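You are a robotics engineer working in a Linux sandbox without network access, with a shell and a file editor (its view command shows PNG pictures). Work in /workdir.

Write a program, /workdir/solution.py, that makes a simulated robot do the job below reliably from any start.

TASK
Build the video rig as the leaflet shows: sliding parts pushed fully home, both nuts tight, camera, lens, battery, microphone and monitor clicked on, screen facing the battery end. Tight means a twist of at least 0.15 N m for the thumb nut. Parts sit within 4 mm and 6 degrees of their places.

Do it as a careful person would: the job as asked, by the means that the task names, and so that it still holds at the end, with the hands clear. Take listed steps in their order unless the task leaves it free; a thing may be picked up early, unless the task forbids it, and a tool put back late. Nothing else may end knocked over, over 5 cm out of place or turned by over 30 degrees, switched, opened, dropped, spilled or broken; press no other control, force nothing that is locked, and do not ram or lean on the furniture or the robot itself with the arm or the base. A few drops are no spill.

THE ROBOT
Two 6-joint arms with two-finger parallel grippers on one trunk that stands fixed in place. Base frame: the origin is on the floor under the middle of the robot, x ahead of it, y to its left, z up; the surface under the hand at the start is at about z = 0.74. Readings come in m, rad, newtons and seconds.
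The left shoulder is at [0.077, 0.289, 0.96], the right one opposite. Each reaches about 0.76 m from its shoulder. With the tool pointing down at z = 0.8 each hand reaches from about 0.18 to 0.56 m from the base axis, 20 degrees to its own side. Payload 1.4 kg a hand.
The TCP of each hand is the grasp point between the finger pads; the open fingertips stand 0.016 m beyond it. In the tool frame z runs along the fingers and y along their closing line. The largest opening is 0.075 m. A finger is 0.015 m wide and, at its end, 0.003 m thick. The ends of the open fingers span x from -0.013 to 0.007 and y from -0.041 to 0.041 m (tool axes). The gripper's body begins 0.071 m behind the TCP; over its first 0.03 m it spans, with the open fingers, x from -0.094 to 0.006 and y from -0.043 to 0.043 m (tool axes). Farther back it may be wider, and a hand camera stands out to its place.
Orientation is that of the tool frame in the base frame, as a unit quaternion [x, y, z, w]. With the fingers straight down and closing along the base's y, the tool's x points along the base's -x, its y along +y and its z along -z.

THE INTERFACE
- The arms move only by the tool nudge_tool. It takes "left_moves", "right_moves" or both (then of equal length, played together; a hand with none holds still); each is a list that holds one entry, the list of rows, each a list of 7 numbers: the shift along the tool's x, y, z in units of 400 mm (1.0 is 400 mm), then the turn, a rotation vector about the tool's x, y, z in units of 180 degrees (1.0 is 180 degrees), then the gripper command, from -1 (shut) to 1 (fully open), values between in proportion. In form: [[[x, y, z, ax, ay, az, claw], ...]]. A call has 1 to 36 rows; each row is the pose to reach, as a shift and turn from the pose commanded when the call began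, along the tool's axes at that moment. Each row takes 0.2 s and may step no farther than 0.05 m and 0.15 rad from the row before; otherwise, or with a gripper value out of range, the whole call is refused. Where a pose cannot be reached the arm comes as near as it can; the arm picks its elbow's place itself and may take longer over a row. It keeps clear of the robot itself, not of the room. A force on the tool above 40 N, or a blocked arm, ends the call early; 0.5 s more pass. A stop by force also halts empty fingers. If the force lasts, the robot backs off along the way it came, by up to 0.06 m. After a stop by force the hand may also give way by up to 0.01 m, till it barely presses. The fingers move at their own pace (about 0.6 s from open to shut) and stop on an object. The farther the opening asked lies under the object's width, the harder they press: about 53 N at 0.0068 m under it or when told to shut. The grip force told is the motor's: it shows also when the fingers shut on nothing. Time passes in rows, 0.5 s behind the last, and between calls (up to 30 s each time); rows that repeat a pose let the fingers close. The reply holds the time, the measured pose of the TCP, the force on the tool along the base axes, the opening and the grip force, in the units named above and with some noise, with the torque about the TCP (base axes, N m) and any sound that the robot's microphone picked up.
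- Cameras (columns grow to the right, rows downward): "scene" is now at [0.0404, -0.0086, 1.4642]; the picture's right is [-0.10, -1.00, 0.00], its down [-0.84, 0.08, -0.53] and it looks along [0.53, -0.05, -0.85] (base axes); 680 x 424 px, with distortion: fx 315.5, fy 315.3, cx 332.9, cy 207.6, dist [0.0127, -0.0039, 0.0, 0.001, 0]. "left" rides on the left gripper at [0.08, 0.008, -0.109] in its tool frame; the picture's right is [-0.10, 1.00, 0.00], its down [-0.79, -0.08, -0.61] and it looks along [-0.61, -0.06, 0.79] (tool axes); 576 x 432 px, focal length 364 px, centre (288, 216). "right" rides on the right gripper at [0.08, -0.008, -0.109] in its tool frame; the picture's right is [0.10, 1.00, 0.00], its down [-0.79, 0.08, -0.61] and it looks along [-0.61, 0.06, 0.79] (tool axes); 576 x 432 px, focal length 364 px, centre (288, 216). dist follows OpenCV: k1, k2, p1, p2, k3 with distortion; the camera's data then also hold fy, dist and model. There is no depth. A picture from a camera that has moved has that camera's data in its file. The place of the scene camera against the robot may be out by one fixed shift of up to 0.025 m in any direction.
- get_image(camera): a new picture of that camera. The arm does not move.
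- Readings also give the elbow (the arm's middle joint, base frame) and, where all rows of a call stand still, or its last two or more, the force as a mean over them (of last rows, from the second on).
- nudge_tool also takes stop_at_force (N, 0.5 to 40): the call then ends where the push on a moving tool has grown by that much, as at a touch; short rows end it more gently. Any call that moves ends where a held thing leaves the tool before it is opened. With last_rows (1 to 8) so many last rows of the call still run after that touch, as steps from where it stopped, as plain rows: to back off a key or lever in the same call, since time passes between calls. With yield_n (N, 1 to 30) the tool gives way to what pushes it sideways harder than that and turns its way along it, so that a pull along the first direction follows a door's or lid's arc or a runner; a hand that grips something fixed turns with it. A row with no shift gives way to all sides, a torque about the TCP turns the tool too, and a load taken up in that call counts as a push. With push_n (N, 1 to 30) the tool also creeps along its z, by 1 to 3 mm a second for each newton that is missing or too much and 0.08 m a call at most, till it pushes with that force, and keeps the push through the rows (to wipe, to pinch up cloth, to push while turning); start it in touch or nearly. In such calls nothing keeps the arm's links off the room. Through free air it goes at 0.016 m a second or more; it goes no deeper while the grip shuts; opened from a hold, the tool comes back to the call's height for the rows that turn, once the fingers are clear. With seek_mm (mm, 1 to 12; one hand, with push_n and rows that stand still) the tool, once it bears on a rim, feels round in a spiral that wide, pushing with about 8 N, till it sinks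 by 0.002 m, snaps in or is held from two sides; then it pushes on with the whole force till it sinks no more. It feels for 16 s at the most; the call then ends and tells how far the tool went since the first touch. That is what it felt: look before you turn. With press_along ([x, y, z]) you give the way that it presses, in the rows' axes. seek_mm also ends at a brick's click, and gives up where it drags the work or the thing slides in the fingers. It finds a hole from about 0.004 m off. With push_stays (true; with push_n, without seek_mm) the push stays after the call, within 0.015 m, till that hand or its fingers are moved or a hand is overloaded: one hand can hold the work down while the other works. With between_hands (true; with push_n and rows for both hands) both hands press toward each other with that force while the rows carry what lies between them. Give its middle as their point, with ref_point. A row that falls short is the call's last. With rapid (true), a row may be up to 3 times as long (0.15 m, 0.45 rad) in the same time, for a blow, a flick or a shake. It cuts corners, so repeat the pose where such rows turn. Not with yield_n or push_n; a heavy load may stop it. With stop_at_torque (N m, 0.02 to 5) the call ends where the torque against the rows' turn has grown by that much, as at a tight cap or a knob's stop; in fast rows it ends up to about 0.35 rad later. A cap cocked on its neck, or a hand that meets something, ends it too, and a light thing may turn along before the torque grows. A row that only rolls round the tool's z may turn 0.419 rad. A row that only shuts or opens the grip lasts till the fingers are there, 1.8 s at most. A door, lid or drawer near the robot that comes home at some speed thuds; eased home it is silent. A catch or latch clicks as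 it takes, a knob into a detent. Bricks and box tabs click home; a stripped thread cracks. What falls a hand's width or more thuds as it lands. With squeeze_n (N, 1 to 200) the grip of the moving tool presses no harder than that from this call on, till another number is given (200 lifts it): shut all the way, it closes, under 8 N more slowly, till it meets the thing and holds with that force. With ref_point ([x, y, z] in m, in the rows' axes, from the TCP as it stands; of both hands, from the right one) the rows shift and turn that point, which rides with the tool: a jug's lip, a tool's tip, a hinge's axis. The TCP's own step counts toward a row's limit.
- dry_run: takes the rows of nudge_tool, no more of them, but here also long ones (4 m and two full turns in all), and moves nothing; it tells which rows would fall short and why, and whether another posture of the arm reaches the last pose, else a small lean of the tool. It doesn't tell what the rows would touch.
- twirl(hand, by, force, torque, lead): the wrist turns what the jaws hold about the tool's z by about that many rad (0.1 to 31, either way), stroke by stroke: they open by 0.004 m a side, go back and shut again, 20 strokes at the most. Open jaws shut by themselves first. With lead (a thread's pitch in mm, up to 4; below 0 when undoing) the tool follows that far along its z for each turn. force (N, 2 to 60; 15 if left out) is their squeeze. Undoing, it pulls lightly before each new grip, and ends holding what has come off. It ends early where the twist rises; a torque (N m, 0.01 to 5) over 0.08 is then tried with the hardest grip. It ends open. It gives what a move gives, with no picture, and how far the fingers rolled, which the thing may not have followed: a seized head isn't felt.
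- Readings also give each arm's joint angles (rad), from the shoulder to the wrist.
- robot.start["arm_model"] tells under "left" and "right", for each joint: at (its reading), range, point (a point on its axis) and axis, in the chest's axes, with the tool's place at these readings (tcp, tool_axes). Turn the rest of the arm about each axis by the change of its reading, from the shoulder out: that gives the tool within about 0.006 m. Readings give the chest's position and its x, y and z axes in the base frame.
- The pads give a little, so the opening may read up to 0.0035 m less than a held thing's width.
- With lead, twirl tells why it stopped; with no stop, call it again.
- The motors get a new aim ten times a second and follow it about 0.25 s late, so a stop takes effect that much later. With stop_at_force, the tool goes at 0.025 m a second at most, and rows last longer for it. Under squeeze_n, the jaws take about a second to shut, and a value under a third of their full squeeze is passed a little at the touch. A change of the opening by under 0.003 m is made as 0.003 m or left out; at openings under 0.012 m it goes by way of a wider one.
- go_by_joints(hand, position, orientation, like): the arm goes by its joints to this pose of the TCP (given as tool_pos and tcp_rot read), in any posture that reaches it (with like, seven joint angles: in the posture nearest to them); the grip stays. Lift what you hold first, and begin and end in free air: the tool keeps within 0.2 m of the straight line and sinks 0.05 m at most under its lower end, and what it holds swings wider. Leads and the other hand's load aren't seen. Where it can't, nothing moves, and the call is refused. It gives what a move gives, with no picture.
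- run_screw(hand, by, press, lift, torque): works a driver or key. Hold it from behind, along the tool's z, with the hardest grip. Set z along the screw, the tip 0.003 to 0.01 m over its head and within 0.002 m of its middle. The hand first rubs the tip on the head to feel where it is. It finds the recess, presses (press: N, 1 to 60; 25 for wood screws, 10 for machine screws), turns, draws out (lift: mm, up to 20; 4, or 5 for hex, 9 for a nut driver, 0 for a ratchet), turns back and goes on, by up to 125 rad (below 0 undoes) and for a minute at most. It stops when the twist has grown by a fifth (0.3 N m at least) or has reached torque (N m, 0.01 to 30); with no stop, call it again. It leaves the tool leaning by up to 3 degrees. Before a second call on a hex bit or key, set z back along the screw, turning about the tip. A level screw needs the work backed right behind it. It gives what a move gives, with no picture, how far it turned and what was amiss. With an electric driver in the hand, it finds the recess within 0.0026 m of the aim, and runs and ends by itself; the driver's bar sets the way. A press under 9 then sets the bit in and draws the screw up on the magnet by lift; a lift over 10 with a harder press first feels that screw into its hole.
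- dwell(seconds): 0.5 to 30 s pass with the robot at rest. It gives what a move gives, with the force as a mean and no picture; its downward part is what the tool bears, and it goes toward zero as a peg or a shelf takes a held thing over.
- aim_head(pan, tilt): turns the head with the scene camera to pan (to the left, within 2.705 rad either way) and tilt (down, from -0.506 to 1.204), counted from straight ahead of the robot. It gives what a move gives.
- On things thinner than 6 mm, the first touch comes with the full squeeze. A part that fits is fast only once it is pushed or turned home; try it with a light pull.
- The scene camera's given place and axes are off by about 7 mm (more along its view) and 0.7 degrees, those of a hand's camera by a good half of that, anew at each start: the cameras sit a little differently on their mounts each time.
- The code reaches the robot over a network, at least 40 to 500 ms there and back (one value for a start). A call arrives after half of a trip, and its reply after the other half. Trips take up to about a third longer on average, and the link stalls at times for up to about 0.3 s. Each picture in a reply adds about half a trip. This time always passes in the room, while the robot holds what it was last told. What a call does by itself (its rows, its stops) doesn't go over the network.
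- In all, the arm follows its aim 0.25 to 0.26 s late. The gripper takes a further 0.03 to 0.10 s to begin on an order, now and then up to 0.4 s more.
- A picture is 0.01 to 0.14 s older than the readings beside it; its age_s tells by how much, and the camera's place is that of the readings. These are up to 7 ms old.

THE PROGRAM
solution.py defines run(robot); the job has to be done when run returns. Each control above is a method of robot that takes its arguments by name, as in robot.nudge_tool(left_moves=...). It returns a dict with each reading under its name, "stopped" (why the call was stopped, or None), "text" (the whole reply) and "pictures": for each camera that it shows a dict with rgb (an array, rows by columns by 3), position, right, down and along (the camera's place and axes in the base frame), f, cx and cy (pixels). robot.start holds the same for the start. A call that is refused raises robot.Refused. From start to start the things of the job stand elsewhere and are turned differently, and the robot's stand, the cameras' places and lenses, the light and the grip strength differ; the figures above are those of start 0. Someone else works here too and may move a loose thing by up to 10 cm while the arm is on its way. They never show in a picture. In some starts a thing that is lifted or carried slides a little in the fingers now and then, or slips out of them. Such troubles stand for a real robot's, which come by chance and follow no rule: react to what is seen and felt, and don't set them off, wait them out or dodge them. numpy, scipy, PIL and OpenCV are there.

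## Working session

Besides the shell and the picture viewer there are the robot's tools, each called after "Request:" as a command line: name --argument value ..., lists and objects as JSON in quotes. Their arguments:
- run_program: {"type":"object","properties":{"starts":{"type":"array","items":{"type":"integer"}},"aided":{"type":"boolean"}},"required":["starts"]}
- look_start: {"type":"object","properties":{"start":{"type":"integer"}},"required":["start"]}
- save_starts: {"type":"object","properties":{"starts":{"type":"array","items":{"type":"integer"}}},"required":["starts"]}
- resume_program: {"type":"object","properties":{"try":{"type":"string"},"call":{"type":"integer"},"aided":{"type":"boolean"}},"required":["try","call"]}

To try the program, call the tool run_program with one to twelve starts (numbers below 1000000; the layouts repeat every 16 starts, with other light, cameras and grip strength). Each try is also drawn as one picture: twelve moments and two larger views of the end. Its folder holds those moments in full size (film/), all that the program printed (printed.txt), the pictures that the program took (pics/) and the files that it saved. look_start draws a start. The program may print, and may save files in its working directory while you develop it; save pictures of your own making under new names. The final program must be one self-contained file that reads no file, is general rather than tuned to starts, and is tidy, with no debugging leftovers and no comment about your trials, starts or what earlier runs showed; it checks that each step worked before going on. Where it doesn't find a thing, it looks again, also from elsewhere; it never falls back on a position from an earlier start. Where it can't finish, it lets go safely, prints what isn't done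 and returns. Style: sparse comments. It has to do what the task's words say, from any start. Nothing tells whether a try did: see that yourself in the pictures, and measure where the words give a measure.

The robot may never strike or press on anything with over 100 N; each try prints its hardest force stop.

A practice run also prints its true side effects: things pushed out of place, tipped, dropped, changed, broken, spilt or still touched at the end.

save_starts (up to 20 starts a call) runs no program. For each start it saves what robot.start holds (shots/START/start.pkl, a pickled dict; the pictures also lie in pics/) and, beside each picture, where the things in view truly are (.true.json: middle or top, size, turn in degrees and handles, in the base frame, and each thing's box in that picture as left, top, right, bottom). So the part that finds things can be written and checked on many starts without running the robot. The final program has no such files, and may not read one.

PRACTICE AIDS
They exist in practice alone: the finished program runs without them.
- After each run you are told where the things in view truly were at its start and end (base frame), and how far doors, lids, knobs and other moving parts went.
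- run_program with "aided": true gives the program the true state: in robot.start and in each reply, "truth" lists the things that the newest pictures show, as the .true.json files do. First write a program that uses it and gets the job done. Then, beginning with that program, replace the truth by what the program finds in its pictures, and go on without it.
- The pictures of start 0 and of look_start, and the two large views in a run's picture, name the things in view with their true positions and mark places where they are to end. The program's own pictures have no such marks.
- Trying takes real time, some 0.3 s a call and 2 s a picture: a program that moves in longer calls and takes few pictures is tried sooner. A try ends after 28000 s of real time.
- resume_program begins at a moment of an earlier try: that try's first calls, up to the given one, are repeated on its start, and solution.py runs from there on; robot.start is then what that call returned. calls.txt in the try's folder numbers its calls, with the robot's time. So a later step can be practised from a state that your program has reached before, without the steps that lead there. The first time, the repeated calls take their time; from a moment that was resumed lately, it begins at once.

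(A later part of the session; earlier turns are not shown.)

Request:
run_program --starts '[80,81,82,83,84,85,86,87,88,89,90,91]'

```text
start 80: the program ran to its end; ended at 2037 s after 957 calls; force stops 0; side effects: none; picture: runs/043_start80/film.png
truly, at the start (base frame, m): rig base middle [0.541, 0.092, 0.769], turned -150.0 degrees; support rod middle [0.411, 0.327, 0.759], turned 162.0 degrees; support rod middle [0.459, 0.312, 0.759], turned 162.0 degrees; focus unit middle [0.622, 0.274, 0.774], turned -104.0 degrees; matte box middle [0.588, 0.398, 0.794], turned -81.0 degrees; filter frame middle [0.669, 0.473, 0.795], turned -90.0 degrees; top plate middle [0.655, -0.251, 0.749], turned 36.0 degrees; box camera middle [0.356, -0.018, 0.769], turned 102.0 degrees; camera lens middle [0.366, 0.14, 0.77], turned -179.0 degrees; rig battery middle [0.457, -0.438, 0.756], turned 93.0 degrees; thumb nut middle [0.365, -0.353, 0.748], turned -66.0 degrees; thumb nut middle [0.66, -0.045, 0.748], turned -89.0 degrees; camera microphone middle [0.463, -0.151, 0.755], turned -177.0 degrees; camera monitor middle [0.626, -0.456, 0.752], turned 35.0 degrees; lens rest middle [0.367, 0.144, 0.746], turned -88.0 degrees; rod rest middle [0.435, 0.319, 0.749], turned -108.0 degrees
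truly, at the end (base frame, m): rig base middle [0.442, -0.078, 0.769], turned -44.0 degrees; support rod middle [0.379, 0.022, 0.771], turned -47.0 degrees; support rod middle [0.338, -0.021, 0.771], turned -39.0 degrees; focus unit middle [0.365, -0.025, 0.792], turned -44.0 degrees; matte box middle [0.315, 0.042, 0.811], turned -44.0 degrees; filter frame middle [0.669, 0.473, 0.795], turned -90.0 degrees; top plate middle [0.655, -0.251, 0.749], turned 36.0 degrees; box camera middle [0.418, -0.056, 0.831], turned -44.0 degrees; camera lens middle [0.361, -0.002, 0.827], turned -134.0 degrees; rig battery middle [0.472, -0.107, 0.817], turned 136.0 degrees; thumb nut middle [0.365, -0.353, 0.748], turned -66.0 degrees; thumb nut middle [0.379, -0.47, 0.748], turned -91.0 degrees; camera microphone middle [0.529, -0.351, 0.755], turned 112.0 degrees; camera monitor middle [0.626, -0.456, 0.752], turned 35.0 degrees; rod rest middle [0.435, 0.319, 0.749], turned -108.0 degrees
Stopped: there is no way to take the filter.
Not done: filter, plate, nut, nut, mic, monitor

start 81: the program ran to its end; ended at 2891 s after 1261 calls; force stops 0; side effects: none; picture: runs/043_start81/film.png
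truly, at the start (base frame, m): rig base middle [0.358, -0.113, 0.769], turned 98.0 degrees; support rod middle [0.239, 0.263, 0.759], turned -179.0 degrees; focus unit middle [0.394, 0.102, 0.774], turned -24.0 degrees; matte box middle [0.499, 0.137, 0.794], turned -26.0 degrees; filter frame middle [0.399, 0.359, 0.795], turned -96.0 degrees; top plate middle [0.514, -0.177, 0.749], turned -121.0 degrees; box camera middle [0.35, -0.407, 0.769], turned 2.0 degrees; camera lens middle [0.231, 0.055, 0.77], turned 168.0 degrees; rig battery middle [0.479, -0.363, 0.756], turned 160.0 degrees; thumb nut middle [0.418, 0.273, 0.748], turned 108.0 degrees; thumb nut middle [0.192, -0.419, 0.748], turned 37.0 degrees; camera microphone middle [0.608, -0.469, 0.755], turned -30.0 degrees; camera monitor middle [0.291, -0.282, 0.752], turned 163.0 degrees; lens rest middle [0.234, 0.059, 0.746], turned -101.0 degrees; rod rest middle [0.214, 0.262, 0.749], turned -89.0 degrees; filter rest middle [0.399, 0.359, 0.755], turned -96.0 degrees
truly, at the end (base frame, m): rig base middle [0.342, -0.094, 0.769], turned -120.0 degrees; support rod middle [0.372, 0.018, 0.771], turned -114.0 degrees; support rod middle [0.424, -0.012, 0.771], turned -114.0 degrees; focus unit middle [0.375, -0.008, 0.792], turned -120.0 degrees; matte box middle [0.428, 0.055, 0.811], turned -120.0 degrees; filter frame middle [0.422, 0.046, 0.837], turned -120.0 degrees; top plate middle [0.358, -0.067, 0.866], turned -120.0 degrees; box camera middle [0.358, -0.066, 0.831], turned -120.0 degrees; camera lens middle [0.397, 0.002, 0.827], turned -30.0 degrees; rig battery middle [0.321, -0.131, 0.817], turned -120.0 degrees; camera microphone middle [0.396, 0.001, 0.891], turned -120.0 degrees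; camera monitor middle [0.324, -0.126, 0.9], turned -120.0 degrees; filter rest middle [0.399, 0.359, 0.755], turned -96.0 degrees
The rig is built.

start 82: the program ran to its end; ended at 2577 s after 1146 calls; force stops 0; side effects: none; picture: runs/043_start82/film.png
truly, at the start (base frame, m): rig base middle [0.49, 0.093, 0.769], turned -130.0 degrees; support rod middle [0.275, 0.323, 0.759], turned -155.0 degrees; support rod middle [0.32, 0.344, 0.759], turned -155.0 degrees; focus unit middle [0.449, 0.269, 0.774], turned -91.0 degrees; matte box middle [0.595, 0.301, 0.794], turned 150.0 degrees; filter frame middle [0.44, 0.43, 0.795], turned -118.0 degrees; top plate middle [0.676, -0.383, 0.749], turned 118.0 degrees; box camera middle [0.402, -0.247, 0.769], turned -26.0 degrees; camera lens middle [0.29, -0.008, 0.77], turned -172.0 degrees; rig battery middle [0.271, -0.273, 0.756], turned -86.0 degrees; thumb nut middle [0.259, -0.341, 0.748], turned -29.0 degrees; thumb nut middle [0.529, -0.071, 0.748], turned 35.0 degrees; camera microphone middle [0.319, -0.437, 0.755], turned 170.0 degrees; camera monitor middle [0.377, -0.124, 0.752], turned 9.0 degrees; rod rest middle [0.298, 0.334, 0.749], turned -65.0 degrees; filter rest middle [0.44, 0.43, 0.755], turned -118.0 degrees
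truly, at the end (base frame, m): rig base middle [0.399, -0.077, 0.769], turned -101.0 degrees; support rod middle [0.449, 0.028, 0.771], turned -105.0 degrees; support rod middle [0.39, 0.039, 0.771], turned -106.0 degrees; focus unit middle [0.402, 0.016, 0.792], turned -101.0 degrees; matte box middle [0.431, 0.093, 0.811], turned -101.0 degrees; filter frame middle [0.428, 0.081, 0.837], turned -101.0 degrees; top plate middle [0.404, -0.045, 0.866], turned -101.0 degrees; box camera middle [0.405, -0.045, 0.831], turned -101.0 degrees; camera lens middle [0.42, 0.032, 0.827], turned 169.0 degrees; rig battery middle [0.391, -0.119, 0.817], turned 79.0 degrees; thumb nut middle [0.41, -0.02, 0.874], turned 166.0 degrees; thumb nut middle [0.4, -0.069, 0.874], turned 166.0 degrees; camera microphone middle [0.419, 0.031, 0.891], turned -101.0 degrees; camera monitor middle [0.392, -0.112, 0.9], turned -101.0 degrees; rod rest middle [0.299, 0.335, 0.749], turned -66.0 degrees; filter rest middle [0.439, 0.429, 0.755], turned -117.0 degrees
The rig is built.

start 83: the program ran to its end; ended at 2669 s after 1137 calls; force stops 0; side effects: none; picture: runs/043_start83/film.png
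truly, at the start (base frame, m): rig base middle [0.435, 0.081, 0.769], turned 74.0 degrees; support rod middle [0.335, 0.45, 0.759], turned 150.0 degrees; support rod middle [0.378, 0.426, 0.759], turned 150.0 degrees; focus unit middle [0.583, 0.056, 0.774], turned 172.0 degrees; matte box middle [0.569, 0.339, 0.794], turned -78.0 degrees; filter frame middle [0.505, 0.494, 0.795], turned -60.0 degrees; top plate middle [0.4, -0.187, 0.749], turned -93.0 degrees; box camera middle [0.283, -0.02, 0.769], turned 174.0 degrees; camera lens middle [0.267, 0.161, 0.77], turned -168.0 degrees; rig battery middle [0.272, -0.252, 0.756], turned -134.0 degrees; thumb nut middle [0.607, 0.229, 0.748], turned 142.0 degrees; thumb nut middle [0.458, 0.254, 0.748], turned 97.0 degrees; camera microphone middle [0.658, -0.128, 0.755], turned -3.0 degrees; camera monitor middle [0.521, -0.258, 0.752], turned 139.0 degrees; rod rest middle [0.356, 0.438, 0.749], turned -120.0 degrees; filter rest middle [0.505, 0.494, 0.755], turned -60.0 degrees
truly, at the end (base frame, m): rig base middle [0.403, 0.081, 0.769], turned 51.0 degrees; support rod middle [0.355, -0.025, 0.771], turned 47.0 degrees; support rod middle [0.309, 0.013, 0.771], turned 46.0 degrees; focus unit middle [0.357, 0.001, 0.792], turned 51.0 degrees; matte box middle [0.294, -0.053, 0.811], turned 51.0 degrees; filter frame middle [0.301, -0.044, 0.837], turned -129.0 degrees; top plate middle [0.382, 0.055, 0.866], turned 50.0 degrees; box camera middle [0.383, 0.056, 0.831], turned 51.0 degrees; camera lens middle [0.333, -0.005, 0.827], turned -39.0 degrees; rig battery middle [0.43, 0.114, 0.817], turned -129.0 degrees; thumb nut middle [0.398, 0.075, 0.874], turned 115.0 degrees; camera microphone middle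 [0.333, -0.005, 0.891], turned 51.0 degrees; camera monitor middle [0.426, 0.107, 0.9], turned 50.0 degrees; rod rest middle [0.356, 0.439, 0.749], turned -119.0 degrees; filter rest middle [0.505, 0.494, 0.755], turned -60.0 degrees; lens rest middle [0.268, 0.165, 0.746], turned -78.0 degrees
The rig is built.

start 84: the program ran to its end; ended at 2704 s after 1052 calls; force stops 0; side effects: none; picture: runs/043_start84/film.png
truly, at the start (base frame, m): rig base middle [0.379, 0.08, 0.769], turned -85.0 degrees; support rod middle [0.238, 0.434, 0.759], turned 155.0 degrees; support rod middle [0.284, 0.413, 0.759], turned 155.0 degrees; focus unit middle [0.463, 0.334, 0.774], turned 43.0 degrees; matte box middle [0.241, 0.656, 0.794], turned -69.0 degrees; filter frame middle [0.507, 0.586, 0.795], turned -81.0 degrees; top plate middle [0.557, -0.323, 0.749], turned 98.0 degrees; box camera middle [0.292, -0.359, 0.769], turned -19.0 degrees; camera lens middle [0.236, 0.152, 0.77], turned 151.0 degrees; rig battery middle [0.409, -0.087, 0.756], turned 19.0 degrees; thumb nut middle [0.271, -0.077, 0.748], turned 29.0 degrees; thumb nut middle [0.23, 0.034, 0.748], turned -156.0 degrees; camera microphone middle [0.284, -0.245, 0.755], turned 0.0 degrees; camera monitor middle [0.644, -0.128, 0.752], turned -172.0 degrees; rod rest middle [0.261, 0.424, 0.749], turned -115.0 degrees; filter rest middle [0.507, 0.586, 0.755], turned -81.0 degrees
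truly, at the end (base frame, m): rig base middle [0.383, -0.005, 0.769], turned -89.0 degrees; support rod middle [0.412, 0.108, 0.771], turned -91.0 degrees; support rod middle [0.352, 0.108, 0.771], turned -91.0 degrees; focus unit middle [0.368, 0.086, 0.792], turned -89.0 degrees; matte box middle [0.381, 0.168, 0.811], turned -90.0 degrees; filter frame middle [0.381, 0.156, 0.837], turned -90.0 degrees; top plate middle [0.382, 0.027, 0.866], turned -90.0 degrees; box camera middle [0.383, 0.028, 0.831], turned -90.0 degrees; camera lens middle [0.382, 0.106, 0.827], turned -180.0 degrees; rig battery middle [0.384, -0.047, 0.817], turned 91.0 degrees; thumb nut middle [0.383, 0.053, 0.874], turned 20.0 degrees; thumb nut middle [0.383, 0.003, 0.874], turned -179.0 degrees; camera microphone middle [0.382, 0.105, 0.891], turned -90.0 degrees; camera monitor middle [0.383, -0.041, 0.9], turned -89.0 degrees; rod rest middle [0.261, 0.423, 0.749], turned -115.0 degrees; filter rest middle [0.507, 0.585, 0.755], turned -81.0 degrees
The rig is built.

start 85: the program ran to its end; ended at 2840 s after 1049 calls; force stops 0; side effects: none; picture: runs/043_start85/film.png
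truly, at the start (base frame, m): rig base middle [0.452, -0.047, 0.769], turned -98.0 degrees; support rod middle [0.33, 0.286, 0.759], turned -175.0 degrees; support rod middle [0.38, 0.29, 0.759], turned -175.0 degrees; focus unit middle [0.614, -0.04, 0.774], turned -49.0 degrees; matte box middle [0.517, 0.169, 0.794], turned 141.0 degrees; filter frame middle [0.427, 0.459, 0.795], turned -101.0 degrees; top plate middle [0.478, -0.315, 0.749], turned 59.0 degrees; box camera middle [0.332, -0.302, 0.769], turned 97.0 degrees; camera lens middle [0.354, 0.11, 0.77], turned 175.0 degrees; rig battery middle [0.398, -0.456, 0.756], turned 158.0 degrees; thumb nut middle [0.608, 0.058, 0.748], turned 12.0 degrees; thumb nut middle [0.321, -0.442, 0.748], turned 114.0 degrees; camera microphone middle [0.638, -0.281, 0.755], turned -120.0 degrees; camera monitor middle [0.553, -0.49, 0.752], turned 40.0 degrees; rod rest middle [0.355, 0.288, 0.749], turned -85.0 degrees; filter rest middle [0.427, 0.459, 0.755], turned -101.0 degrees
truly, at the end (base frame, m): rig base middle [0.403, -0.141, 0.769], turned -52.0 degrees; support rod middle [0.358, -0.034, 0.771], turned -51.0 degrees; support rod middle [0.311, -0.071, 0.771], turned -52.0 degrees; focus unit middle [0.336, -0.078, 0.792], turned -52.0 degrees; matte box middle [0.298, -0.005, 0.811], turned -53.0 degrees; filter frame middle [0.306, -0.015, 0.837], turned -53.0 degrees; top plate middle [0.383, -0.116, 0.866], turned -53.0 degrees; box camera middle [0.384, -0.115, 0.831], turned -53.0 degrees; camera lens middle [0.336, -0.053, 0.827], turned -143.0 degrees; rig battery middle [0.429, -0.175, 0.817], turned 128.0 degrees; thumb nut middle [0.399, -0.135, 0.874], turned -28.0 degrees; thumb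 nut middle [0.368, -0.096, 0.874], turned 140.0 degrees; camera microphone middle [0.337, -0.055, 0.891], turned -53.0 degrees; camera monitor middle [0.425, -0.17, 0.9], turned -53.0 degrees; filter rest middle [0.427, 0.457, 0.755], turned -101.0 degrees; rod rest middle [0.355, 0.288, 0.749], turned -84.0 degrees
The rig is built.

start 86: the program ran to its end; ended at 2874 s after 1166 calls; force stops 0; side effects: none; picture: runs/043_start86/film.png
truly, at the start (base frame, m): rig base middle [0.377, 0.14, 0.769], turned 98.0 degrees; support rod middle [0.223, 0.465, 0.759], turned 160.0 degrees; support rod middle [0.27, 0.448, 0.759], turned 160.0 degrees; focus unit middle [0.523, 0.233, 0.774], turned 2.0 degrees; matte box middle [0.475, 0.621, 0.794], turned 55.0 degrees; filter frame middle [0.41, 0.38, 0.795], turned -115.0 degrees; top plate middle [0.339, -0.379, 0.749], turned 67.0 degrees; box camera middle [0.404, -0.166, 0.769], turned 154.0 degrees; camera lens middle [0.219, 0.195, 0.77], turned 160.0 degrees; rig battery middle [0.422, -0.024, 0.756], turned -48.0 degrees; thumb nut middle [0.197, -0.075, 0.748], turned -171.0 degrees; thumb nut middle [0.255, -0.031, 0.748], turned 100.0 degrees; camera microphone middle [0.534, -0.282, 0.755], turned 99.0 degrees; camera monitor middle [0.233, -0.281, 0.752], turned 25.0 degrees; rod rest middle [0.247, 0.457, 0.749], turned -110.0 degrees; filter rest middle [0.41, 0.38, 0.755], turned -115.0 degrees
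truly, at the end (base frame, m): rig base middle [0.369, -0.002, 0.769], turned -95.0 degrees; support rod middle [0.349, 0.113, 0.771], turned -98.0 degrees; support rod middle [0.408, 0.107, 0.771], turned -97.0 degrees; focus unit middle [0.362, 0.09, 0.792], turned -95.0 degrees; matte box middle [0.384, 0.17, 0.811], turned -95.0 degrees; filter frame middle [0.382, 0.159, 0.837], turned -95.0 degrees; top plate middle [0.371, 0.03, 0.866], turned -95.0 degrees; box camera middle [0.372, 0.03, 0.831], turned -95.0 degrees; camera lens middle [0.378, 0.108, 0.827], turned 175.0 degrees; rig battery middle [0.365, -0.045, 0.817], turned 85.0 degrees; thumb nut middle [0.369, 0.005, 0.874], turned 179.0 degrees; thumb nut middle [0.374, 0.055, 0.874], turned 79.0 degrees; camera microphone middle [0.379, 0.107, 0.891], turned -96.0 degrees; camera monitor middle [0.365, -0.038, 0.9], turned -96.0 degrees; rod rest middle [0.247, 0.457, 0.749], turned -110.0 degrees; filter rest middle [0.409, 0.379, 0.755], turned -114.0 degrees
The rig is built.

start 87: the program ran to its end; ended at 2630 s after 1059 calls; force stops 0; side effects: none; picture: runs/043_start87/film.png
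truly, at the start (base frame, m): rig base middle [0.388, -0.017, 0.769], turned 18.0 degrees; support rod middle [0.328, 0.334, 0.759], turned -172.0 degrees; support rod middle [0.377, 0.341, 0.759], turned -172.0 degrees; focus unit middle [0.662, 0.322, 0.774], turned -146.0 degrees; matte box middle [0.526, 0.291, 0.794], turned -15.0 degrees; filter frame middle [0.516, 0.465, 0.795], turned -60.0 degrees; top plate middle [0.545, -0.201, 0.749], turned -19.0 degrees; box camera middle [0.38, -0.215, 0.769], turned 171.0 degrees; camera lens middle [0.409, 0.153, 0.77], turned -160.0 degrees; rig battery middle [0.438, -0.337, 0.756], turned -171.0 degrees; thumb nut middle [0.611, -0.091, 0.748], turned 102.0 degrees; thumb nut middle [0.527, 0.147, 0.748], turned -92.0 degrees; camera microphone middle [0.623, 0.027, 0.755], turned 108.0 degrees; camera monitor middle [0.541, -0.417, 0.752], turned -116.0 degrees; rod rest middle [0.353, 0.338, 0.749], turned -82.0 degrees; filter rest middle [0.516, 0.465, 0.755], turned -60.0 degrees
truly, at the end (base frame, m): rig base middle [0.413, -0.039, 0.769], turned -43.0 degrees; support rod middle [0.31, 0.016, 0.771], turned -39.0 degrees; support rod middle [0.351, 0.06, 0.771], turned -37.0 degrees; focus unit middle [0.336, 0.012, 0.792], turned -43.0 degrees; matte box middle [0.287, 0.079, 0.811], turned -43.0 degrees; filter frame middle [0.296, 0.071, 0.837], turned 137.0 degrees; top plate middle [0.389, -0.017, 0.866], turned -42.0 degrees; box camera middle [0.389, -0.017, 0.831], turned -43.0 degrees; camera lens middle [0.332, 0.037, 0.827], turned -133.0 degrees; thumb nut middle [0.407, -0.034, 0.874], turned 128.0 degrees; camera microphone middle [0.331, 0.035, 0.891], turned -42.0 degrees;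 camera monitor middle [0.439, -0.062, 0.9], turned -42.0 degrees; rod rest middle [0.351, 0.337, 0.749], turned -82.0 degrees; filter rest middle [0.516, 0.467, 0.755], turned -60.0 degrees
The rig is built.

start 88: the program ran to its end; ended at 2474 s after 1081 calls; force stops 0; side effects: none; picture: runs/043_start88/film.png
truly, at the start (base frame, m): rig base middle [0.452, 0.09, 0.769], turned 0.0 degrees; support rod middle [0.252, 0.33, 0.759], turned -173.0 degrees; support rod middle [0.302, 0.336, 0.759], turned -173.0 degrees; focus unit middle [0.421, -0.07, 0.774], turned 110.0 degrees; matte box middle [0.384, 0.302, 0.794], turned -156.0 degrees; filter frame middle [0.52, 0.449, 0.795], turned -88.0 degrees; top plate middle [0.413, -0.281, 0.749], turned -108.0 degrees; box camera middle [0.567, -0.247, 0.769], turned 165.0 degrees; camera lens middle [0.316, 0.04, 0.77], turned -167.0 degrees; rig battery middle [0.299, -0.186, 0.756], turned -150.0 degrees; thumb nut middle [0.338, 0.169, 0.748], turned 118.0 degrees; thumb nut middle [0.257, 0.155, 0.748], turned 108.0 degrees; camera microphone middle [0.557, -0.093, 0.755], turned -68.0 degrees; camera monitor middle [0.349, -0.489, 0.752], turned -109.0 degrees; lens rest middle [0.317, 0.044, 0.746], turned -76.0 degrees; rod rest middle [0.277, 0.333, 0.749], turned -83.0 degrees
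truly, at the end (base frame, m): rig base middle [0.459, 0.1, 0.769], turned 29.0 degrees; support rod middle [0.375, 0.019, 0.771], turned 32.0 degrees; support rod middle [0.346, 0.072, 0.771], turned 32.0 degrees; focus unit middle [0.386, 0.043, 0.792], turned 29.0 degrees; matte box middle [0.308, 0.016, 0.811], turned 29.0 degrees; filter frame middle [0.318, 0.022, 0.837], turned -151.0 degrees; top plate middle [0.43, 0.084, 0.866], turned 29.0 degrees; box camera middle [0.43, 0.085, 0.831], turned 29.0 degrees; camera lens middle [0.362, 0.047, 0.827], turned -61.0 degrees; rig battery middle [0.496, 0.121, 0.817], turned 29.0 degrees; camera microphone middle [0.363, 0.046, 0.891], turned 29.0 degrees; camera monitor middle [0.49, 0.117, 0.9], turned 29.0 degrees; rod rest middle [0.276, 0.332, 0.749], turned -84.0 degrees; filter rest middle [0.52, 0.448, 0.755], turned -88.0 degrees
The rig is built.

start 89: the program ran to its end; ended at 2834 s after 1091 calls; force stops 0; side effects: none; picture: runs/043_start89/film.png
truly, at the start (base frame, m): rig base middle [0.409, -0.037, 0.769], turned -111.0 degrees; support rod middle [0.309, 0.387, 0.759], turned -160.0 degrees; support rod middle [0.356, 0.404, 0.759], turned -160.0 degrees; focus unit middle [0.492, 0.134, 0.774], turned 129.0 degrees; matte box middle [0.699, 0.367, 0.794], turned -152.0 degrees; filter frame middle [0.453, 0.334, 0.795], turned -80.0 degrees; top plate middle [0.501, -0.251, 0.749], turned 178.0 degrees; box camera middle [0.274, -0.262, 0.769], turned 60.0 degrees; camera lens middle [0.365, 0.131, 0.77], turned 173.0 degrees; rig battery middle [0.516, -0.419, 0.756], turned -120.0 degrees; thumb nut middle [0.358, 0.239, 0.748], turned 160.0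 degrees; thumb nut middle [0.586, -0.191, 0.748], turned 83.0 degrees; camera microphone middle [0.578, -0.041, 0.755], turned -100.0 degrees; camera monitor middle [0.408, -0.374, 0.752], turned 21.0 degrees; rod rest middle [0.332, 0.395, 0.749], turned -70.0 degrees; filter rest middle [0.453, 0.334, 0.755], turned -80.0 degrees
truly, at the end (base frame, m): rig base middle [0.382, -0.1, 0.769], turned -81.0 degrees; support rod middle [0.335, 0.007, 0.771], turned -77.0 degrees; support rod middle [0.394, 0.016, 0.771], turned -85.0 degrees; focus unit middle [0.353, -0.012, 0.792], turned -81.0 degrees; matte box middle [0.355, 0.071, 0.811], turned -82.0 degrees; filter frame middle [0.356, 0.06, 0.837], turned -82.0 degrees; top plate middle [0.376, -0.069, 0.866], turned -82.0 degrees; box camera middle [0.377, -0.068, 0.831], turned -82.0 degrees; camera lens middle [0.365, 0.009, 0.827], turned -172.0 degrees; rig battery middle [0.388, -0.142, 0.817], turned 99.0 degrees; camera microphone middle [0.365, 0.008, 0.893], turned -82.0 degrees; camera monitor middle [0.386, -0.136, 0.9], turned -82.0 degrees; rod rest middle [0.331, 0.395, 0.749], turned -70.0 degrees; filter rest middle [0.453, 0.334, 0.755], turned -80.0 degrees
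The rig is built.

start 90: the program ran to its end; ended at 1753 s after 830 calls; force stops 4, the hardest at 63 N; side effects: none; picture: runs/043_start90/film.png
truly, at the start (base frame, m): rig base middle [0.377, -0.079, 0.769], turned 19.0 degrees; support rod middle [0.355, 0.291, 0.759], turned -179.0 degrees; support rod middle [0.405, 0.291, 0.759], turned -179.0 degrees; focus unit middle [0.592, 0.191, 0.774], turned -177.0 degrees; matte box middle [0.509, 0.29, 0.794], turned 5.0 degrees; filter frame middle [0.437, 0.467, 0.795], turned -76.0 degrees; top plate middle [0.311, -0.283, 0.749], turned 68.0 degrees; box camera middle [0.5, -0.244, 0.769], turned 96.0 degrees; camera lens middle [0.392, 0.119, 0.77], turned 175.0 degrees; rig battery middle [0.577, -0.388, 0.756], turned 61.0 degrees; thumb nut middle [0.58, 0.069, 0.748], turned 98.0 degrees; thumb nut middle [0.596, 0.016, 0.748], turned 120.0 degrees; camera microphone middle [0.59, -0.157, 0.755], turned -94.0 degrees; camera monitor middle [0.341, -0.475, 0.752], turned 138.0 degrees; rod rest middle [0.38, 0.291, 0.749], turned -89.0 degrees; filter rest middle [0.437, 0.467, 0.755], turned -76.0 degrees
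truly, at the end (base frame, m): rig base middle [0.395, -0.104, 0.769], turned -48.0 degrees; focus unit middle [0.324, -0.045, 0.792], turned -48.0 degrees; matte box middle [0.28, 0.026, 0.811], turned -49.0 degrees; filter frame middle [0.288, 0.018, 0.837], turned -49.0 degrees; top plate middle [0.491, -0.401, 0.819], turned 124.0 degrees; box camera middle [0.491, -0.401, 0.784], turned 123.0 degrees; camera lens middle [0.533, -0.467, 0.78], turned 33.0 degrees; rig battery middle [0.425, -0.137, 0.818], turned 131.0 degrees; thumb nut middle [0.504, -0.422, 0.832], turned -155.0 degrees; camera monitor middle [0.341, -0.475, 0.752], turned 138.0 degrees
Stopped: the nut does not get down.
Not done: nut, nut, mic, monitor

start 91: the program ran to its end; ended at 3027 s after 1222 calls; force stops 0; side effects: none; picture: runs/043_start91/film.png
truly, at the start (base frame, m): rig base middle [0.3, -0.111, 0.769], turned 76.0 degrees; support rod middle [0.221, 0.311, 0.759], turned 169.0 degrees; support rod middle [0.27, 0.302, 0.759], turned 169.0 degrees; focus unit middle [0.481, 0.134, 0.774], turned 103.0 degrees; matte box middle [0.645, 0.269, 0.794], turned 164.0 degrees; filter frame middle [0.506, 0.434, 0.795], turned -58.0 degrees; top plate middle [0.449, -0.464, 0.749], turned 157.0 degrees; box camera middle [0.25, -0.27, 0.784], turned -90.0 degrees; camera lens middle [0.252, 0.109, 0.77], turned 142.0 degrees; rig battery middle [0.452, -0.313, 0.756], turned 66.0 degrees; thumb nut middle [0.388, 0.024, 0.748], turned -110.0 degrees; thumb nut middle [0.188, -0.366, 0.748], turned -173.0 degrees; camera microphone middle [0.49, -0.115, 0.755], turned 94.0 degrees; camera monitor middle [0.255, -0.397, 0.752], turned 34.0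 degrees; rod rest middle [0.245, 0.306, 0.749], turned -101.0 degrees; filter rest middle [0.506, 0.434, 0.755], turned -58.0 degrees
truly, at the end (base frame, m): rig base middle [0.346, -0.085, 0.769], turned -121.0 degrees; support rod middle [0.43, -0.004, 0.771], turned -123.0 degrees; support rod middle [0.379, 0.027, 0.771], turned -122.0 degrees; focus unit middle [0.381, 0.001, 0.792], turned -121.0 degrees; matte box middle [0.436, 0.063, 0.811], turned -121.0 degrees; filter frame middle [0.43, 0.054, 0.837], turned -121.0 degrees; top plate middle [0.363, -0.058, 0.866], turned -121.0 degrees; box camera middle [0.363, -0.057, 0.831], turned -121.0 degrees; camera lens middle [0.404, 0.01, 0.827], turned 149.0 degrees; rig battery middle [0.324, -0.121, 0.817], turned -121.0 degrees; thumb nut middle [0.376, -0.036, 0.874], turned -112.0 degrees; thumb nut middle [0.35, -0.078, 0.874], turned 64.0 degrees; camera microphone middle [0.404, 0.008, 0.891], turned -122.0 degrees; camera monitor middle [0.328, -0.116, 0.9], turned -122.0 degrees; rod rest middle [0.245, 0.307, 0.749], turned -100.0 degrees; filter rest middle [0.506, 0.434, 0.755], turned -58.0 degrees
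The rig is built.
```

```bash
cd /workdir/runs; for d in 043_start*; do echo "== $d"; grep -c . $d/log.txt; grep -E "TROUBLE|LOST|SLIP" $d/log.txt | cut -c1-130; done; ls 043_start80 | grep -v "^ov" 
```

```text
== 043_start80
510
159 TROUBLE the rod is not where it was
275 TROUBLE the left arm stopped in row 4 (left hand): the held thing left the tool; the commanded pose is now the measured one
281 TROUBLE the base is not where it was
511   SLIP [ -0.2   0.2  -1.8   2.2 -75.9  -4.9]
585   SLIP [-1.6 -0.2 -2.2  3.3 57.  -0.2]
785 TROUBLE the right arm stopped in row 6 (right hand): the held thing left the tool; the commanded pose is now the measured one
786   LOST battery [ 477.6 -404.2  831.4] 0.0
868 TROUBLE there is no way to take the filter
876 TROUBLE there is no way to take the filter
883 TROUBLE there is no way to take the filter
890 TROUBLE there is no way to take the filter
897 TROUBLE there is no way to take the filter
904 TROUBLE there is no way to take the filter
911 TROUBLE there is no way to take the filter
918 TROUBLE there is no way to take the filter
925 TROUBLE there is no way to take the filter
932 TROUBLE there is no way to take the filter
939 TROUBLE there is no way to take the filter
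946 TROUBLE there is no way to take the filter
955 TROUBLE there is no way to take the filter
== 043_start81
747
70 TROUBLE the left arm stopped in row 14 (left hand): the held thing left the tool; the commanded pose is now the measured one
71   LOST lens [375.2 284.2 883.3] 0.0
149 TROUBLE the rod is not where it was
298 TROUBLE there is no way to take the rod
580   SLIP [ -1.1   0.4 -10.7  16.2 -46.6  -3. ]
647 TROUBLE the right arm stopped in row 6 (right hand): the held thing left the tool; the commanded pose is now the measured one
648   LOST battery [ 360.2 -484.3  808.3] 0.0
659 TROUBLE the battery is not where it was
717   SLIP [ 1.7  0.3  1.8 -4.7 28.5  3.3]
760 TROUBLE the right arm stopped in row 6 (right hand): the held thing left the tool; the commanded pose is now the measured one
761   LOST plate [ 511.7 -180.4  785.6] 0.0
1153   SLIP [ -10.7   -0.2    2.1    1.5 -132.6   23.4]
1162 TROUBLE the monitor is not where it was
== 043_start82
672
346 TROUBLE the right arm stopped in row 7 (right hand): the held thing left the tool; the commanded pose is now the measured one
347   LOST camera [ 467.1 -498.6  851.7] 0.0
596 TROUBLE the filter is not where it was
616   SLIP [ 3.3 -0.1  0.7  2.5  0.6 -1.8]
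== 043_start83
677
460   SLIP [-0.2 -0.1 -9.6 -9.9 21.8 -0.7]
556   SLIP [ -3.9  -0.2  -5.9  -1.  -30.8  -0.2]
663 TROUBLE the nut is not where it was
1117 TROUBLE the right arm would meet the robot's body
== 043_start84
628
717 TROUBLE the grip on the nut failed
722 TROUBLE the nut is not where it was
== 043_start85
628
456 TROUBLE the plate is not where it was
== 043_start86
714
413 TROUBLE the hand does not get to the camera
== 043_start87
639
67 TROUBLE the right arm cannot reach
72 TROUBLE the right arm cannot reach
215   SLIP [4.5 0.5 5.5 2.9 3.8 0. ]
236   SLIP [-0.7  0.3 -1.4 -1.3 79.7  0. ]
474 TROUBLE the plate is not where it was
== 043_start88
646
619   SLIP [ -6.   -0.6   8.2   0.2 450.2   0.2]
619 TROUBLE the left arm cannot reach
== 043_start89
649
273 TROUBLE the lens rest is not where it was
397 TROUBLE the grip on the matte failed
413 TROUBLE the grip on the matte failed
417 TROUBLE the matte is not where it was
435 TROUBLE the grip on the matte failed
442 TROUBLE the left arm cannot reach
778 TROUBLE the lens rest is not where it was
== 043_start90
557
203 TROUBLE the left arm cannot reach
724 TROUBLE the nut does not go on
727   SLIP [ -0.9  -0.3  -6.3   0.8 -18.5   0.1]
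732 TROUBLE the nut does not get down
740 TROUBLE the nut does not get down
743   SLIP [ -3.3   0.    8.    0.7 210.4  -0. ]
745   SLIP [   1.5   -0.1    0.6   -1.  -189.5   -0.3]
748 TROUBLE the nut does not get down
751   SLIP [   0.8   -0.1    5.    -2.  -159.8   -0. ]
755 TROUBLE the right arm stopped in row 5 (right hand): the force on the tool passed its limit at 44 N (the readings are from aft
761   SLIP [  -0.6   -0.1    1.2   -3.6 -158.5    0.5]
763 TROUBLE the right arm stopped in row 4 (right hand): the force on the tool passed its limit at 43 N (the readings are from aft
766   SLIP [   1.5    0.3   -1.2   -3.7 -197.6    1.3]
768 TROUBLE the right arm stopped in row 32 (right hand): the force on the tool passed its limit at 43 N (the readings are from af
771   SLIP [  -0.1    0.     2.7    0.8 -137.4   -0.5]
778 TROUBLE the nut does not get down
786 TROUBLE the nut does not get down
789   SLIP [   2.6    0.     4.8    4.1 -207.1   -2.7]
792   SLIP [  -3.5   -1.3   -9.3    5.7 -202.7   -7.4]
795 TROUBLE the nut does not get down
799 TROUBLE the right arm stopped in row 10 (right hand): the force on the tool passed its limit at 63 N (the readings are from af
809 TROUBLE the nut does not get down
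817 TROUBLE the nut does not get down
== 043_start91
735
42 TROUBLE the focus is not where it was
405   SLIP [-0.6  0.  -5.6 -1.3 38.9 -1.1]
485 TROUBLE the grip on the matte failed
496 TROUBLE the grip on the matte failed
510 TROUBLE the grip on the matte failed
527 TROUBLE the grip on the matte failed
899 TROUBLE the nut is not where it was
calls.txt
film
film.png
log.txt
pics
printed.txt
solution.py
```

```bash
cd /workdir/runs && awk '$1>=690 && $1<=745' 043_start90/log.txt | cut -c1-200; grep -n "DONE" 043_start90/log.txt; sed -n 716,735p 043_start90/calls.txt | cut -c1-330
```

```text
690   push 5.0 3 [-0.6  1.   2.7] [ 4.5 17.6  2.8] [-1.   8.6 -1. ]
691   push -5.0 0 [-0.2 -0.4  2.9] [-1.9 17.6  1.9] [ -0.8  -5.7 -12.9]
696   hold nut 0.48/0.86 0.51/0.87 0.50/0.87 52 [-1.5 -0.2 -2.2  1.7 -4.5  0. ]
696     [ov51]
696   host 0.67 116 [ 2.3 -2.   0.1 -0.6  1.  -4.3]
696     [ov52]
698   push 5.0 3 [-0.6  1.4 -1.3] [28.5  0.2  3.8] [-0.4  7.2 -3.3]
699   push -5.0 0 [-1.4  1.5  0.1] [30.8  0.8  6. ] [ -1.3   8.3 -11.1]
705   push 0.1 2.3 [-1.5  1.9  0.6] [0.9 2.8 4.3] [-1.1 13.5 -5.1]
706   push 5.0 3 [-0.8  3.   0.8] [9.  3.2 0.2] [-0.6 12.3 -1.8]
707   push -5.0 0 [-0.9  1.5  1. ] [3.4 2.3 1.1] [  0.4  -0.6 -12.4]
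713   push 0.0 2.3 [-0.5  1.3  1.5] [15.2 -0.6  4.6] [-1.8  5.5 -4.5]
714   push 5.0 3 [-0.6  1.3  1.3] [20.1 -0.3  4.2] [-1.1  2.  -2.8]
715   push -5.0 0 [-0.6  1.6  1.8] [22.8 -0.1  4. ] [  0.1   3.  -10.1]
721   push 0.0 2.3 [-0.6  2.4  2.4] [-12.6  -0.5   4.2] [-1.   6.4 -4. ]
722   push 5.0 3 [-0.9  2.9  2.4] [-5.4  0.1  1.6] [-1.8  7.1 -0.7]
723   push -5.0 0 [-1.   1.6  2.9] [-10.3  -0.1   2. ] [ -0.2  -4.2 -11.8]
724   push -12.0 -2 [ 1.  -0.4  3. ] [-9.5  2.9 -4.6] [  0.3  -1.  -16.9]
724 TROUBLE the nut does not go on
726 TEXT heard: pop 4
727   hold nut 0.06/0.63 0.55/0.87 0.15/0.35 51 [ 1.  -0.4  1.   0.6  0.6  0.1]
727     [ov53]
727   SLIP [ -0.9  -0.3  -6.3   0.8 -18.5   0.1]
727     [ov54]
729   hold nut 0.41/0.87 0.44/0.88 0.44/0.88 54 [ 1.  -0.1  0.3  3.6 -3.9 -0.1]
729     [ov55]
732   down [ -17.4  -55.1   76.8 -222.3   78.4  -23.3]
732 TROUBLE the nut does not get down
735   hold nut 0.44/0.87 0.48/0.88 0.49/0.88 50 [ 1.6  0.1  1.2  1.8 -6.6 -0.1]
735     [ov56]
737   hold nut 0.56/0.88 0.68/0.89 0.68/0.90 52 [  1.8  -0.3   0.9  -2.8 -15.8   0.1]
740   down [  57.4   10.1   70.6   56.5 -219.1    0.6]
740 TROUBLE the nut does not get down
743   hold nut 0.30/0.82 0.68/0.81 0.74/0.80 52 [ 2.  -0.3  1.7  0.4  1.8 -0. ]
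743     [ov57]
743   SLIP [ -3.3   0.    8.    0.7 210.4  -0. ]
743     [ov58]
745   hold nut 0.38/0.88 0.55/0.87 0.54/0.87 46 [-0.2  0.1  0.4  0.8 -2.8  0.2]
745     [ov59]
745   SLIP [   1.5   -0.1    0.6   -1.  -189.5   -0.3]
745     [ov60]
1:38 DONE 71.1 survey
48:107 DONE 208.0 room
84:154 DONE 334.0 rod
118:200 DONE 423.0 rod
168:281 DONE 594.1 focus
227:374 DONE 792.7 camera
262:427 DONE 905.5 lens
287:458 DONE 966.3 matte
334:541 DONE 1138.8 battery
364:578 DONE 1213.9 filter
400:619 DONE 1313.0 plate
716 1545.3 s nudge_tool
717 1547.5 s nudge_tool
718 1549.6 s nudge_tool
719 1551.8 s nudge_tool
720 1554.2 s nudge_tool
721 1561.0 s nudge_tool
722 1563.1 s nudge_tool
723 1564.3 s nudge_tool
724 1566.5 s nudge_tool
725 1567.7 s nudge_tool
726 1569.0 s nudge_tool
727 1569.1 s get_image
728 1576.3 s nudge_tool
729 1576.4 s get_image
730 1577.2 s nudge_tool
731 1580.2 s nudge_tool
732 1582.0 s nudge_tool
733 1583.2 s nudge_tool
734 1585.0 s nudge_tool
735 1585.0 s get_image
```

```bash
cd /workdir/dev && sed -n 112,215p build.py | cut -c1-170
```

```text
        dbg('  fitted', step.name, f'{part.score:.2f} {part.colours:.2f} {part.shown:.2f} depth {depth * 1000:.1f} of {step.depth * 1000}', twist * 1000); shot(view, [(mo
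        if part.score * part.colours < 0.25:
            return None
        thing.ride(self.base, step.at(min(depth, step.depth + 0.002)))
        return part.place @ inv(thing.offset)

    def depth(self, thing, step, B):
        """How far the part's leading point is past the mouth of its seat."""
        return (apply(inv(B) @ thing.M, step.lead) - step.mouth) @ step.way

    def poise(self, arm, step, B, aside=np.zeros(3), within=0.0007):
        offset = arm.held.offset
        arm.settle(B @ shift(*aside) @ step.at(-0.005) @ inv(offset), within, apply(offset, step.lead))

    def push(self, arm, thing, step, B, depth, force, aside=np.zeros(3), rows=4, wiggle=0.5, stir=0.0):
        """Aims the part at a depth with a force on top, stirs it so wide, and tells how deep it is then."""
        M, lead = B @ shift(*aside) @ step.at(depth) @ shift(*step.lead), thing.offset @ shift(*step.lead)
        axes, poses = np.array([Y, np.cross(step.way, Y), step.way]), []
        for k, p in enumerate(spiral(stir)):
            rock = np.linalg.norm(p) * np.array([2.5 * np.sin(1.7 * k), 2.5 * np.cos(1.7 * k), 5 * np.sin(1.25 * k)])
            poses.append(M @ pose(rexp(rock @ axes), p @ axes) @ inv(lead))
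        # The filter holds the matte box home while it goes in.
        load = force * step.way + 4 * X * (step.name == 'filter' and force > 0 and depth > 0.01)
        arm.lean(M @ inv(lead), B[:3, :3] @ load, lead[:3, 3], rows, wiggle, poses)
        dbg('  push', round(depth * 1000, 1), force, (apply(inv(B) @ thing.M, step.lead) - step.mouth) * 1000, rlog((inv(B) @ thing.M)[:3, :3]) * 1000, arm.force @ B[:3, 
        return self.depth(thing, step, B) - FLEX * force

    def peck(self, arm, step, B, aside, stir):
        """Brings the part up to the mouth of its seat, pushes lightly, and tells how deep it gets."""
        arm.slide(B @ shift(*aside) @ step.at(0.002) @ inv(arm.held.offset), shake=True)
        if stir:
            depth = np.clip(self.depth(arm.held, step, B), 0, 0.002)
            self.push(arm, arm.held, step, B, depth, 2.3, aside, 3, stir=stir)
        return self.push(arm, arm.held, step, B, 0.005, 3, aside, 6)

    def threads(self, arm, step, B):
        """Gives the nut a first turn, and tells whether it withstands a light pull then."""
        thing, B = arm.held, B @ shift(*(apply(inv(B) @ arm.held.M, step.lead) - step.mouth) * [1, 1, 0])
        arm.slide(B @ step.at(0.005) @ step.twist @ inv(thing.offset), 0.028)
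        thing.offset = thing.offset @ inv(step.twist)
        before = self.push(arm, thing, step, B, 0.002, 1)
        if before - self.push(arm, thing, step, B, before - 0.002, -3) < 0.0012:
            return True
        thing.offset = thing.offset @ step.twist
        arm.slide(B @ step.at(-0.005) @ inv(thing.offset), 0.028)
        return False

    def enter(self, arm, step, anchor):
        thing = arm.held
        sight = unit(step.mouth - (step.at(0) @ inv(thing.offset) @ arm.mount)[:3, 3])
        hand = placed(step.at(0) @ inv(thing.offset), hand_shape(arm.side, round(1000 * arm.width)))
        side = max(pm(unit(np.cross(step.way, sight))),
                   key=lambda s: body_distance(hand, [(self.rig(), shift(*-0.007 * s))]))
        rim = (X * np.sign(side[0] + 1e-9) if step.name == 'filter' else side) * 0.007
        for attempt, (u, v, stir) in enumerate(PECKS):
            if attempt % 4 == 0:
                self.poise(arm, step, anchor, rim, 0.002)
                view = arm.view()
                self.check_hold(arm, view)
                B = self.see_host(view, step, anchor)
                # A touch on the rim tells how far the picture misjudges the distance.
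                likely, error = 3 * sight * (sight @ step.way) + step.way, self.peck(arm, step, B, rim, 0)
                B = B @ shift(*likely * np.clip(error, -0.004, 0.003) / (likely @ step.way))
                B = B @ shift(*step.way * min(error + 0.004, 0))
                self.push(arm, thing, step, B, -0.005, 0, rim, 3, 0)
            aside = u * side + v * np.cross(step.way, side)
            self.poise(arm, step, B, aside)
            depth = self.peck(arm, step, B, aside, stir)
            if 0.0008 < depth < step.caught:
                depth = self.push(arm, thing, step, B, 0.005, 6, rows=2, stir=0.004)
            if depth > step.caught and (step.name != 'nut' or self.threads(arm, step, B)):
                return B
            self.push(arm, thing, step, B, -0.005, 0, aside, 3, 0)
        raise Trouble(f'the {step.name} does not go on')

    def drive(self, arm, thing, step, B, depth):
        """Slides the part on to this depth, harder and with some rocking where it lags. Tells how deep it gets."""
        reached, force, stuck = self.depth(thing, step, B), 2, False
        while reached < depth - 0.002 and force <= min(step.force, 12):
            aim, before = min(reached + 0.02, depth), reached
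            reached = self.push(arm, thing, step, B, aim, force, rows=int((aim - reached) / 0.003) + 2,
                                stir=0.003 * (stuck and reached < depth - 0.005))
            stuck = reached < before + 0.003
            force += 2 * (stuck or reached < aim - 0.008)
        return reached

    def bring(self, arm, step):
        thing = arm.held
        thing.offset, arm.seat, arm.origin = (M @ inv(arm.grasp.turn) for M in (thing.offset, arm.seat, arm.origin))
        self.travel(arm, self.vantage(arm, step, self.base.M @ step.at(-0.012) @ inv(thing.offset)), True)
        view = arm.view()
        self.check_hold(arm, view)
        rig = self.see_rig(view, self.rig())
        if not rig:
            raise Missing(self.base)
        hand = placed(step.at(step.held) @ inv(thing.offset), hand_shape(arm.side, round(1000 * arm.width)))
        if body_distance(hand, [(self.rig(), np.eye(4))]) < -0.0015:
            raise Trouble(f'the {step.name} has slid in the fingers')
        B = self.see_host(view, step, rig.place)
        self.travel(arm, B @ step.at(-0.012) @ inv(thing.offset))
        return B
```

```bash
cd /workdir/runs && awk '$1>=596 && $1<=691' 043_start90/log.txt | cut -c1-200; grep -n "def lean" -B22 -A22 ../dev/arm.py
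```

```text
596   hold plate 0.79/0.65 0.79/0.65 0.79/0.65 308 [-0.5 -0.1 -0.   0.1 -2.5 -3.4]
599   hold plate 0.71/0.68 0.71/0.68 0.71/0.68 308 [-0.5 -0.1 -0.1  2.2 -0.4 -2.6]
599   rig 0.63 0.91 215 [-2.4  0.9  1.6  4.6  1.7 -1.2] 1
599     [ov43]
599   host 0.76 135 [ 0.6  0.1  0.2 -1.9  1.9  1.2]
599     [ov44]
602   hold plate 0.72/0.70 0.72/0.70 0.72/0.70 306 [-0.5 -0.1  0.  -0.9 -0.8 -3. ]
602   host 0.65 59 [ 0.9 -1.6 -0.5  0.8 -1.1 -1.1]
602     [ov45]
604   push 5.0 3 [-0.6 -4.9  0.9] [10.5 -1.4  2.6] [-0.3  1.5  3.4]
605   push -5.0 0 [ 0.2 -6.5  3.1] [ 2.5 -3.5 -0.6] [-0.  -3.6 -3.4]
611   push 0.5 2.3 [-2.  -0.7 -6. ] [-3.2 12.7  1.7] [-0.3 -4.4 -3. ]
612   push 5.0 3 [-1.7 -0.4 -8.3] [-4.2  9.1  2.4] [-0.6  4.2 -0.2]
613   push 17.5 2 [ -1.4  -0.1 -17.2] [6.3 7.9 2.4] [-0.3 -0.5 -1.2]
614   push 17.5 10 [ -3.1  -0.9 -19.3] [-2.8 13.1  4.2] [ 0.1 -2.3  6.3]
615   push 17.5 0 [ -1.7   0.3 -18.2] [2.8 5.8 2.2] [ 1.  -1.5 -2.7]
619   rig 0.54 0.87 391 [-2.7  0.4  1.2  3.3  0.9  5.2] 1
619   fitted plate 0.77 0.88 0.73 depth 16.5 of 17.5 [ 1.6 -0.7  1.   2.2 11.  -2.3]
619     [ov46]
619 DONE 1313.0 plate
619 nut left 1.2 [ 310. -230.  740.] 30
624   see nut 0.66 1.00 [-0.5 -2.4 -2.8 -5.5  9.2 -1.9] []
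627   grip nut 20.3 22.0 [-0.7 -0.2 -0.3]
628   weight 1.9
629   hold nut 0.78/0.90 0.79/0.90 0.79/0.90 64 [ 0.8  0.1  0.6 -0.3 -1.6  0. ]
631   hold nut 0.83/0.90 0.83/0.90 0.83/0.90 63 [ 0.8  0.1  0.6  0.   1.3 -0.2]
634   down [-0.4 -2.6  2.5 -7.   4.   0.9]
638   see nut 0.60 1.00 [ 1.3 -0.2  4.7 -0.3 -7.1  0.7] []
638 nut right 0.0 False 0
643   see nut 0.52 1.00 [-5.3  2.9 -1.8  0.5 -0.5 -1.4] []
645   see nut 0.52 1.00 [-2.   1.1 -1.7  0.1 -1.4 -0.6] []
650   grip nut 20.0 22.0 [-0.1  0.2  0.2]
651   weight -0.4
652   hold nut 0.70/0.85 0.72/0.87 0.71/0.88 51 [ 0.5 -0.3 -0.6  0.5 -0.1  0.1]
654   hold nut 0.58/0.87 0.60/0.89 0.60/0.89 51 [ 0.5 -0.3 -0.6  0.   0.3  0.1]
654   rig 0.56 0.94 463 [ 0.5  1.1  0.9  5.6  1.6 -4.2] 1
654     [ov47]
654   host 0.58 130 [ 0.8 -0.8 -2.1  2.6  2.2  4.4]
654     [ov48]
659   hold nut 0.47/0.88 0.47/0.89 0.47/0.89 51 [ 0.3 -0.2 -0.4  0.3  0.5  0.1]
659     [ov49]
659   host 0.63 119 [ 0.8  0.1  0.6 -2.7 -2.  -6. ]
659     [ov50]
661   push 5.0 3 [-0.5 -9.3 -3.7] [-4.3  9.9 -0.5] [ 0.8 -1.3  3.2]
662   push -5.0 0 [ 0.7 -8.5  1.7] [-3.6  4.2  1.1] [ 1.9 -3.1 -2.8]
665   push 0.0 2.3 [-1.2  0.9 -0.2] [ 8.6  6.8 -0.1] [ 1.3 -0.3  1.2]
666   push 5.0 3 [-1.   1.1 -0.4] [9.2 9.1 0.2] [-0.1  0.4  3.7]
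667   push -5.0 0 [-0.9  0.6  0.3] [8.3 4.8 1.7] [ 1.6  0.7 -4.1]
673   push 0.0 2.3 [-0.5  0.4  0.5] [-2.8  1.3  7.4] [-0.7  5.3  0.2]
674   push 5.0 3 [-1.1  0.5  0.4] [4.6 3.2 5.9] [ 0.2 -1.5 -0.8]
675   push -5.0 0 [-1.4 -0.4  0.8] [ 1.3 -0.6 10.6] [ 0.7 -5.2 -7.3]
681   push 0.0 2.3 [-2.8 -0.2  1.3] [-8.9 -8.5  5.6] [ 0.3  6.2 -2.3]
682   push 5.0 3 [-3.2  0.3  1.3] [ 2.8 -7.3  6.1] [ 1.7  7.5 -0.9]
683   push -5.0 0 [-2.5 -0.7  1.8] [-0.9 -9.8  5.9] [  2.4  -1.  -10.5]
689   push 0.0 2.3 [-0.1  0.2  2.3] [-2.8 18.3  8.2] [-0.9  7.6 -3. ]
690   push 5.0 3 [-0.6  1.   2.7] [ 4.5 17.6  2.8] [-1.   8.6 -1. ]
691   push -5.0 0 [-0.2 -0.4  2.9] [-1.9 17.6  1.9] [ -0.8  -5.7 -12.9]
185-        q[0] = np.where(np.isnan(q[0]), q[1], q[0])
186-        self.goal = poses[-1]
187-        ahead = q[1:] + FRICTION * np.tanh(np.diff(q, axis=0) / 0.002)
188-        self.play([*ahead, *(self.shaken(q[-1]) if shake else [])], **options)
189-
190-    def slide(self, M, step=0.015, shake=False):
191-        self.follow(line(self.goal, M, step, 4 * step + 0.02), shake)
192-
193-    def correct(self, within, point=np.zeros(3), tries=3):
194-        """Corrects the aim until the point of the tool reads within so much of its goal."""
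195-        q = self.solve(self.goal)[0]
196-        for _ in range(tries):
197-            if np.linalg.norm(apply(self.tool, point) - apply(self.goal, point)) < within:
198-                break
199-            self.bias = np.clip(self.bias + 0.6 * (q - self.q), -0.04, 0.04)
200-            self.play(self.shaken(q))
201-
202-    def settle(self, M, within=0.0015, point=np.zeros(3)):
203-        poses = [self.goal, *line(self.goal, M, 0.015, 0.08)]
204-        self.follow(poses[1:-1] + line(poses[-2], M, 0.005), True)
205-        self.correct(within, point)
206-
207:    def lean(self, M, force, point, rows=4, wiggle=0.0, stir=()):
208-        """Aims at M and adds a force at a point of the tool. It may shake the joints, and stir through other poses."""
209-        q, room = self.solve(M)
210-        if room < -0.05:
211-            raise Trouble(f'the {self.side} arm cannot reach')
212-        end = q + self.yield_to(q, force, point)
213-        qs = [*np.linspace(self.last, end, rows + 1)[1:], *(end + np.nan_to_num(self.solve(S)[0] - q) for S in stir)]
214-        self.goal = M
215-        self.play([p + wiggle * SHAKE * (-1) ** i for i, p in enumerate(qs + [end])] + [end] if wiggle else qs)
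216-
217-    def grip(self, opening, **options):
218-        self.opening = float(np.clip(opening, 0, FULL))
219-        self.send([self.aim], **options)
220-
221-    def picture(self):
222-        return self.robot.get_image(camera=self.side)['pictures'][self.side]
223-
224-    def view(self):
225-        return HandView(self, self.picture(), self.read, self.width)
226-
227-
228-class HandView(View):
229-    """A view whose pose follows the arm's calibration."""
```

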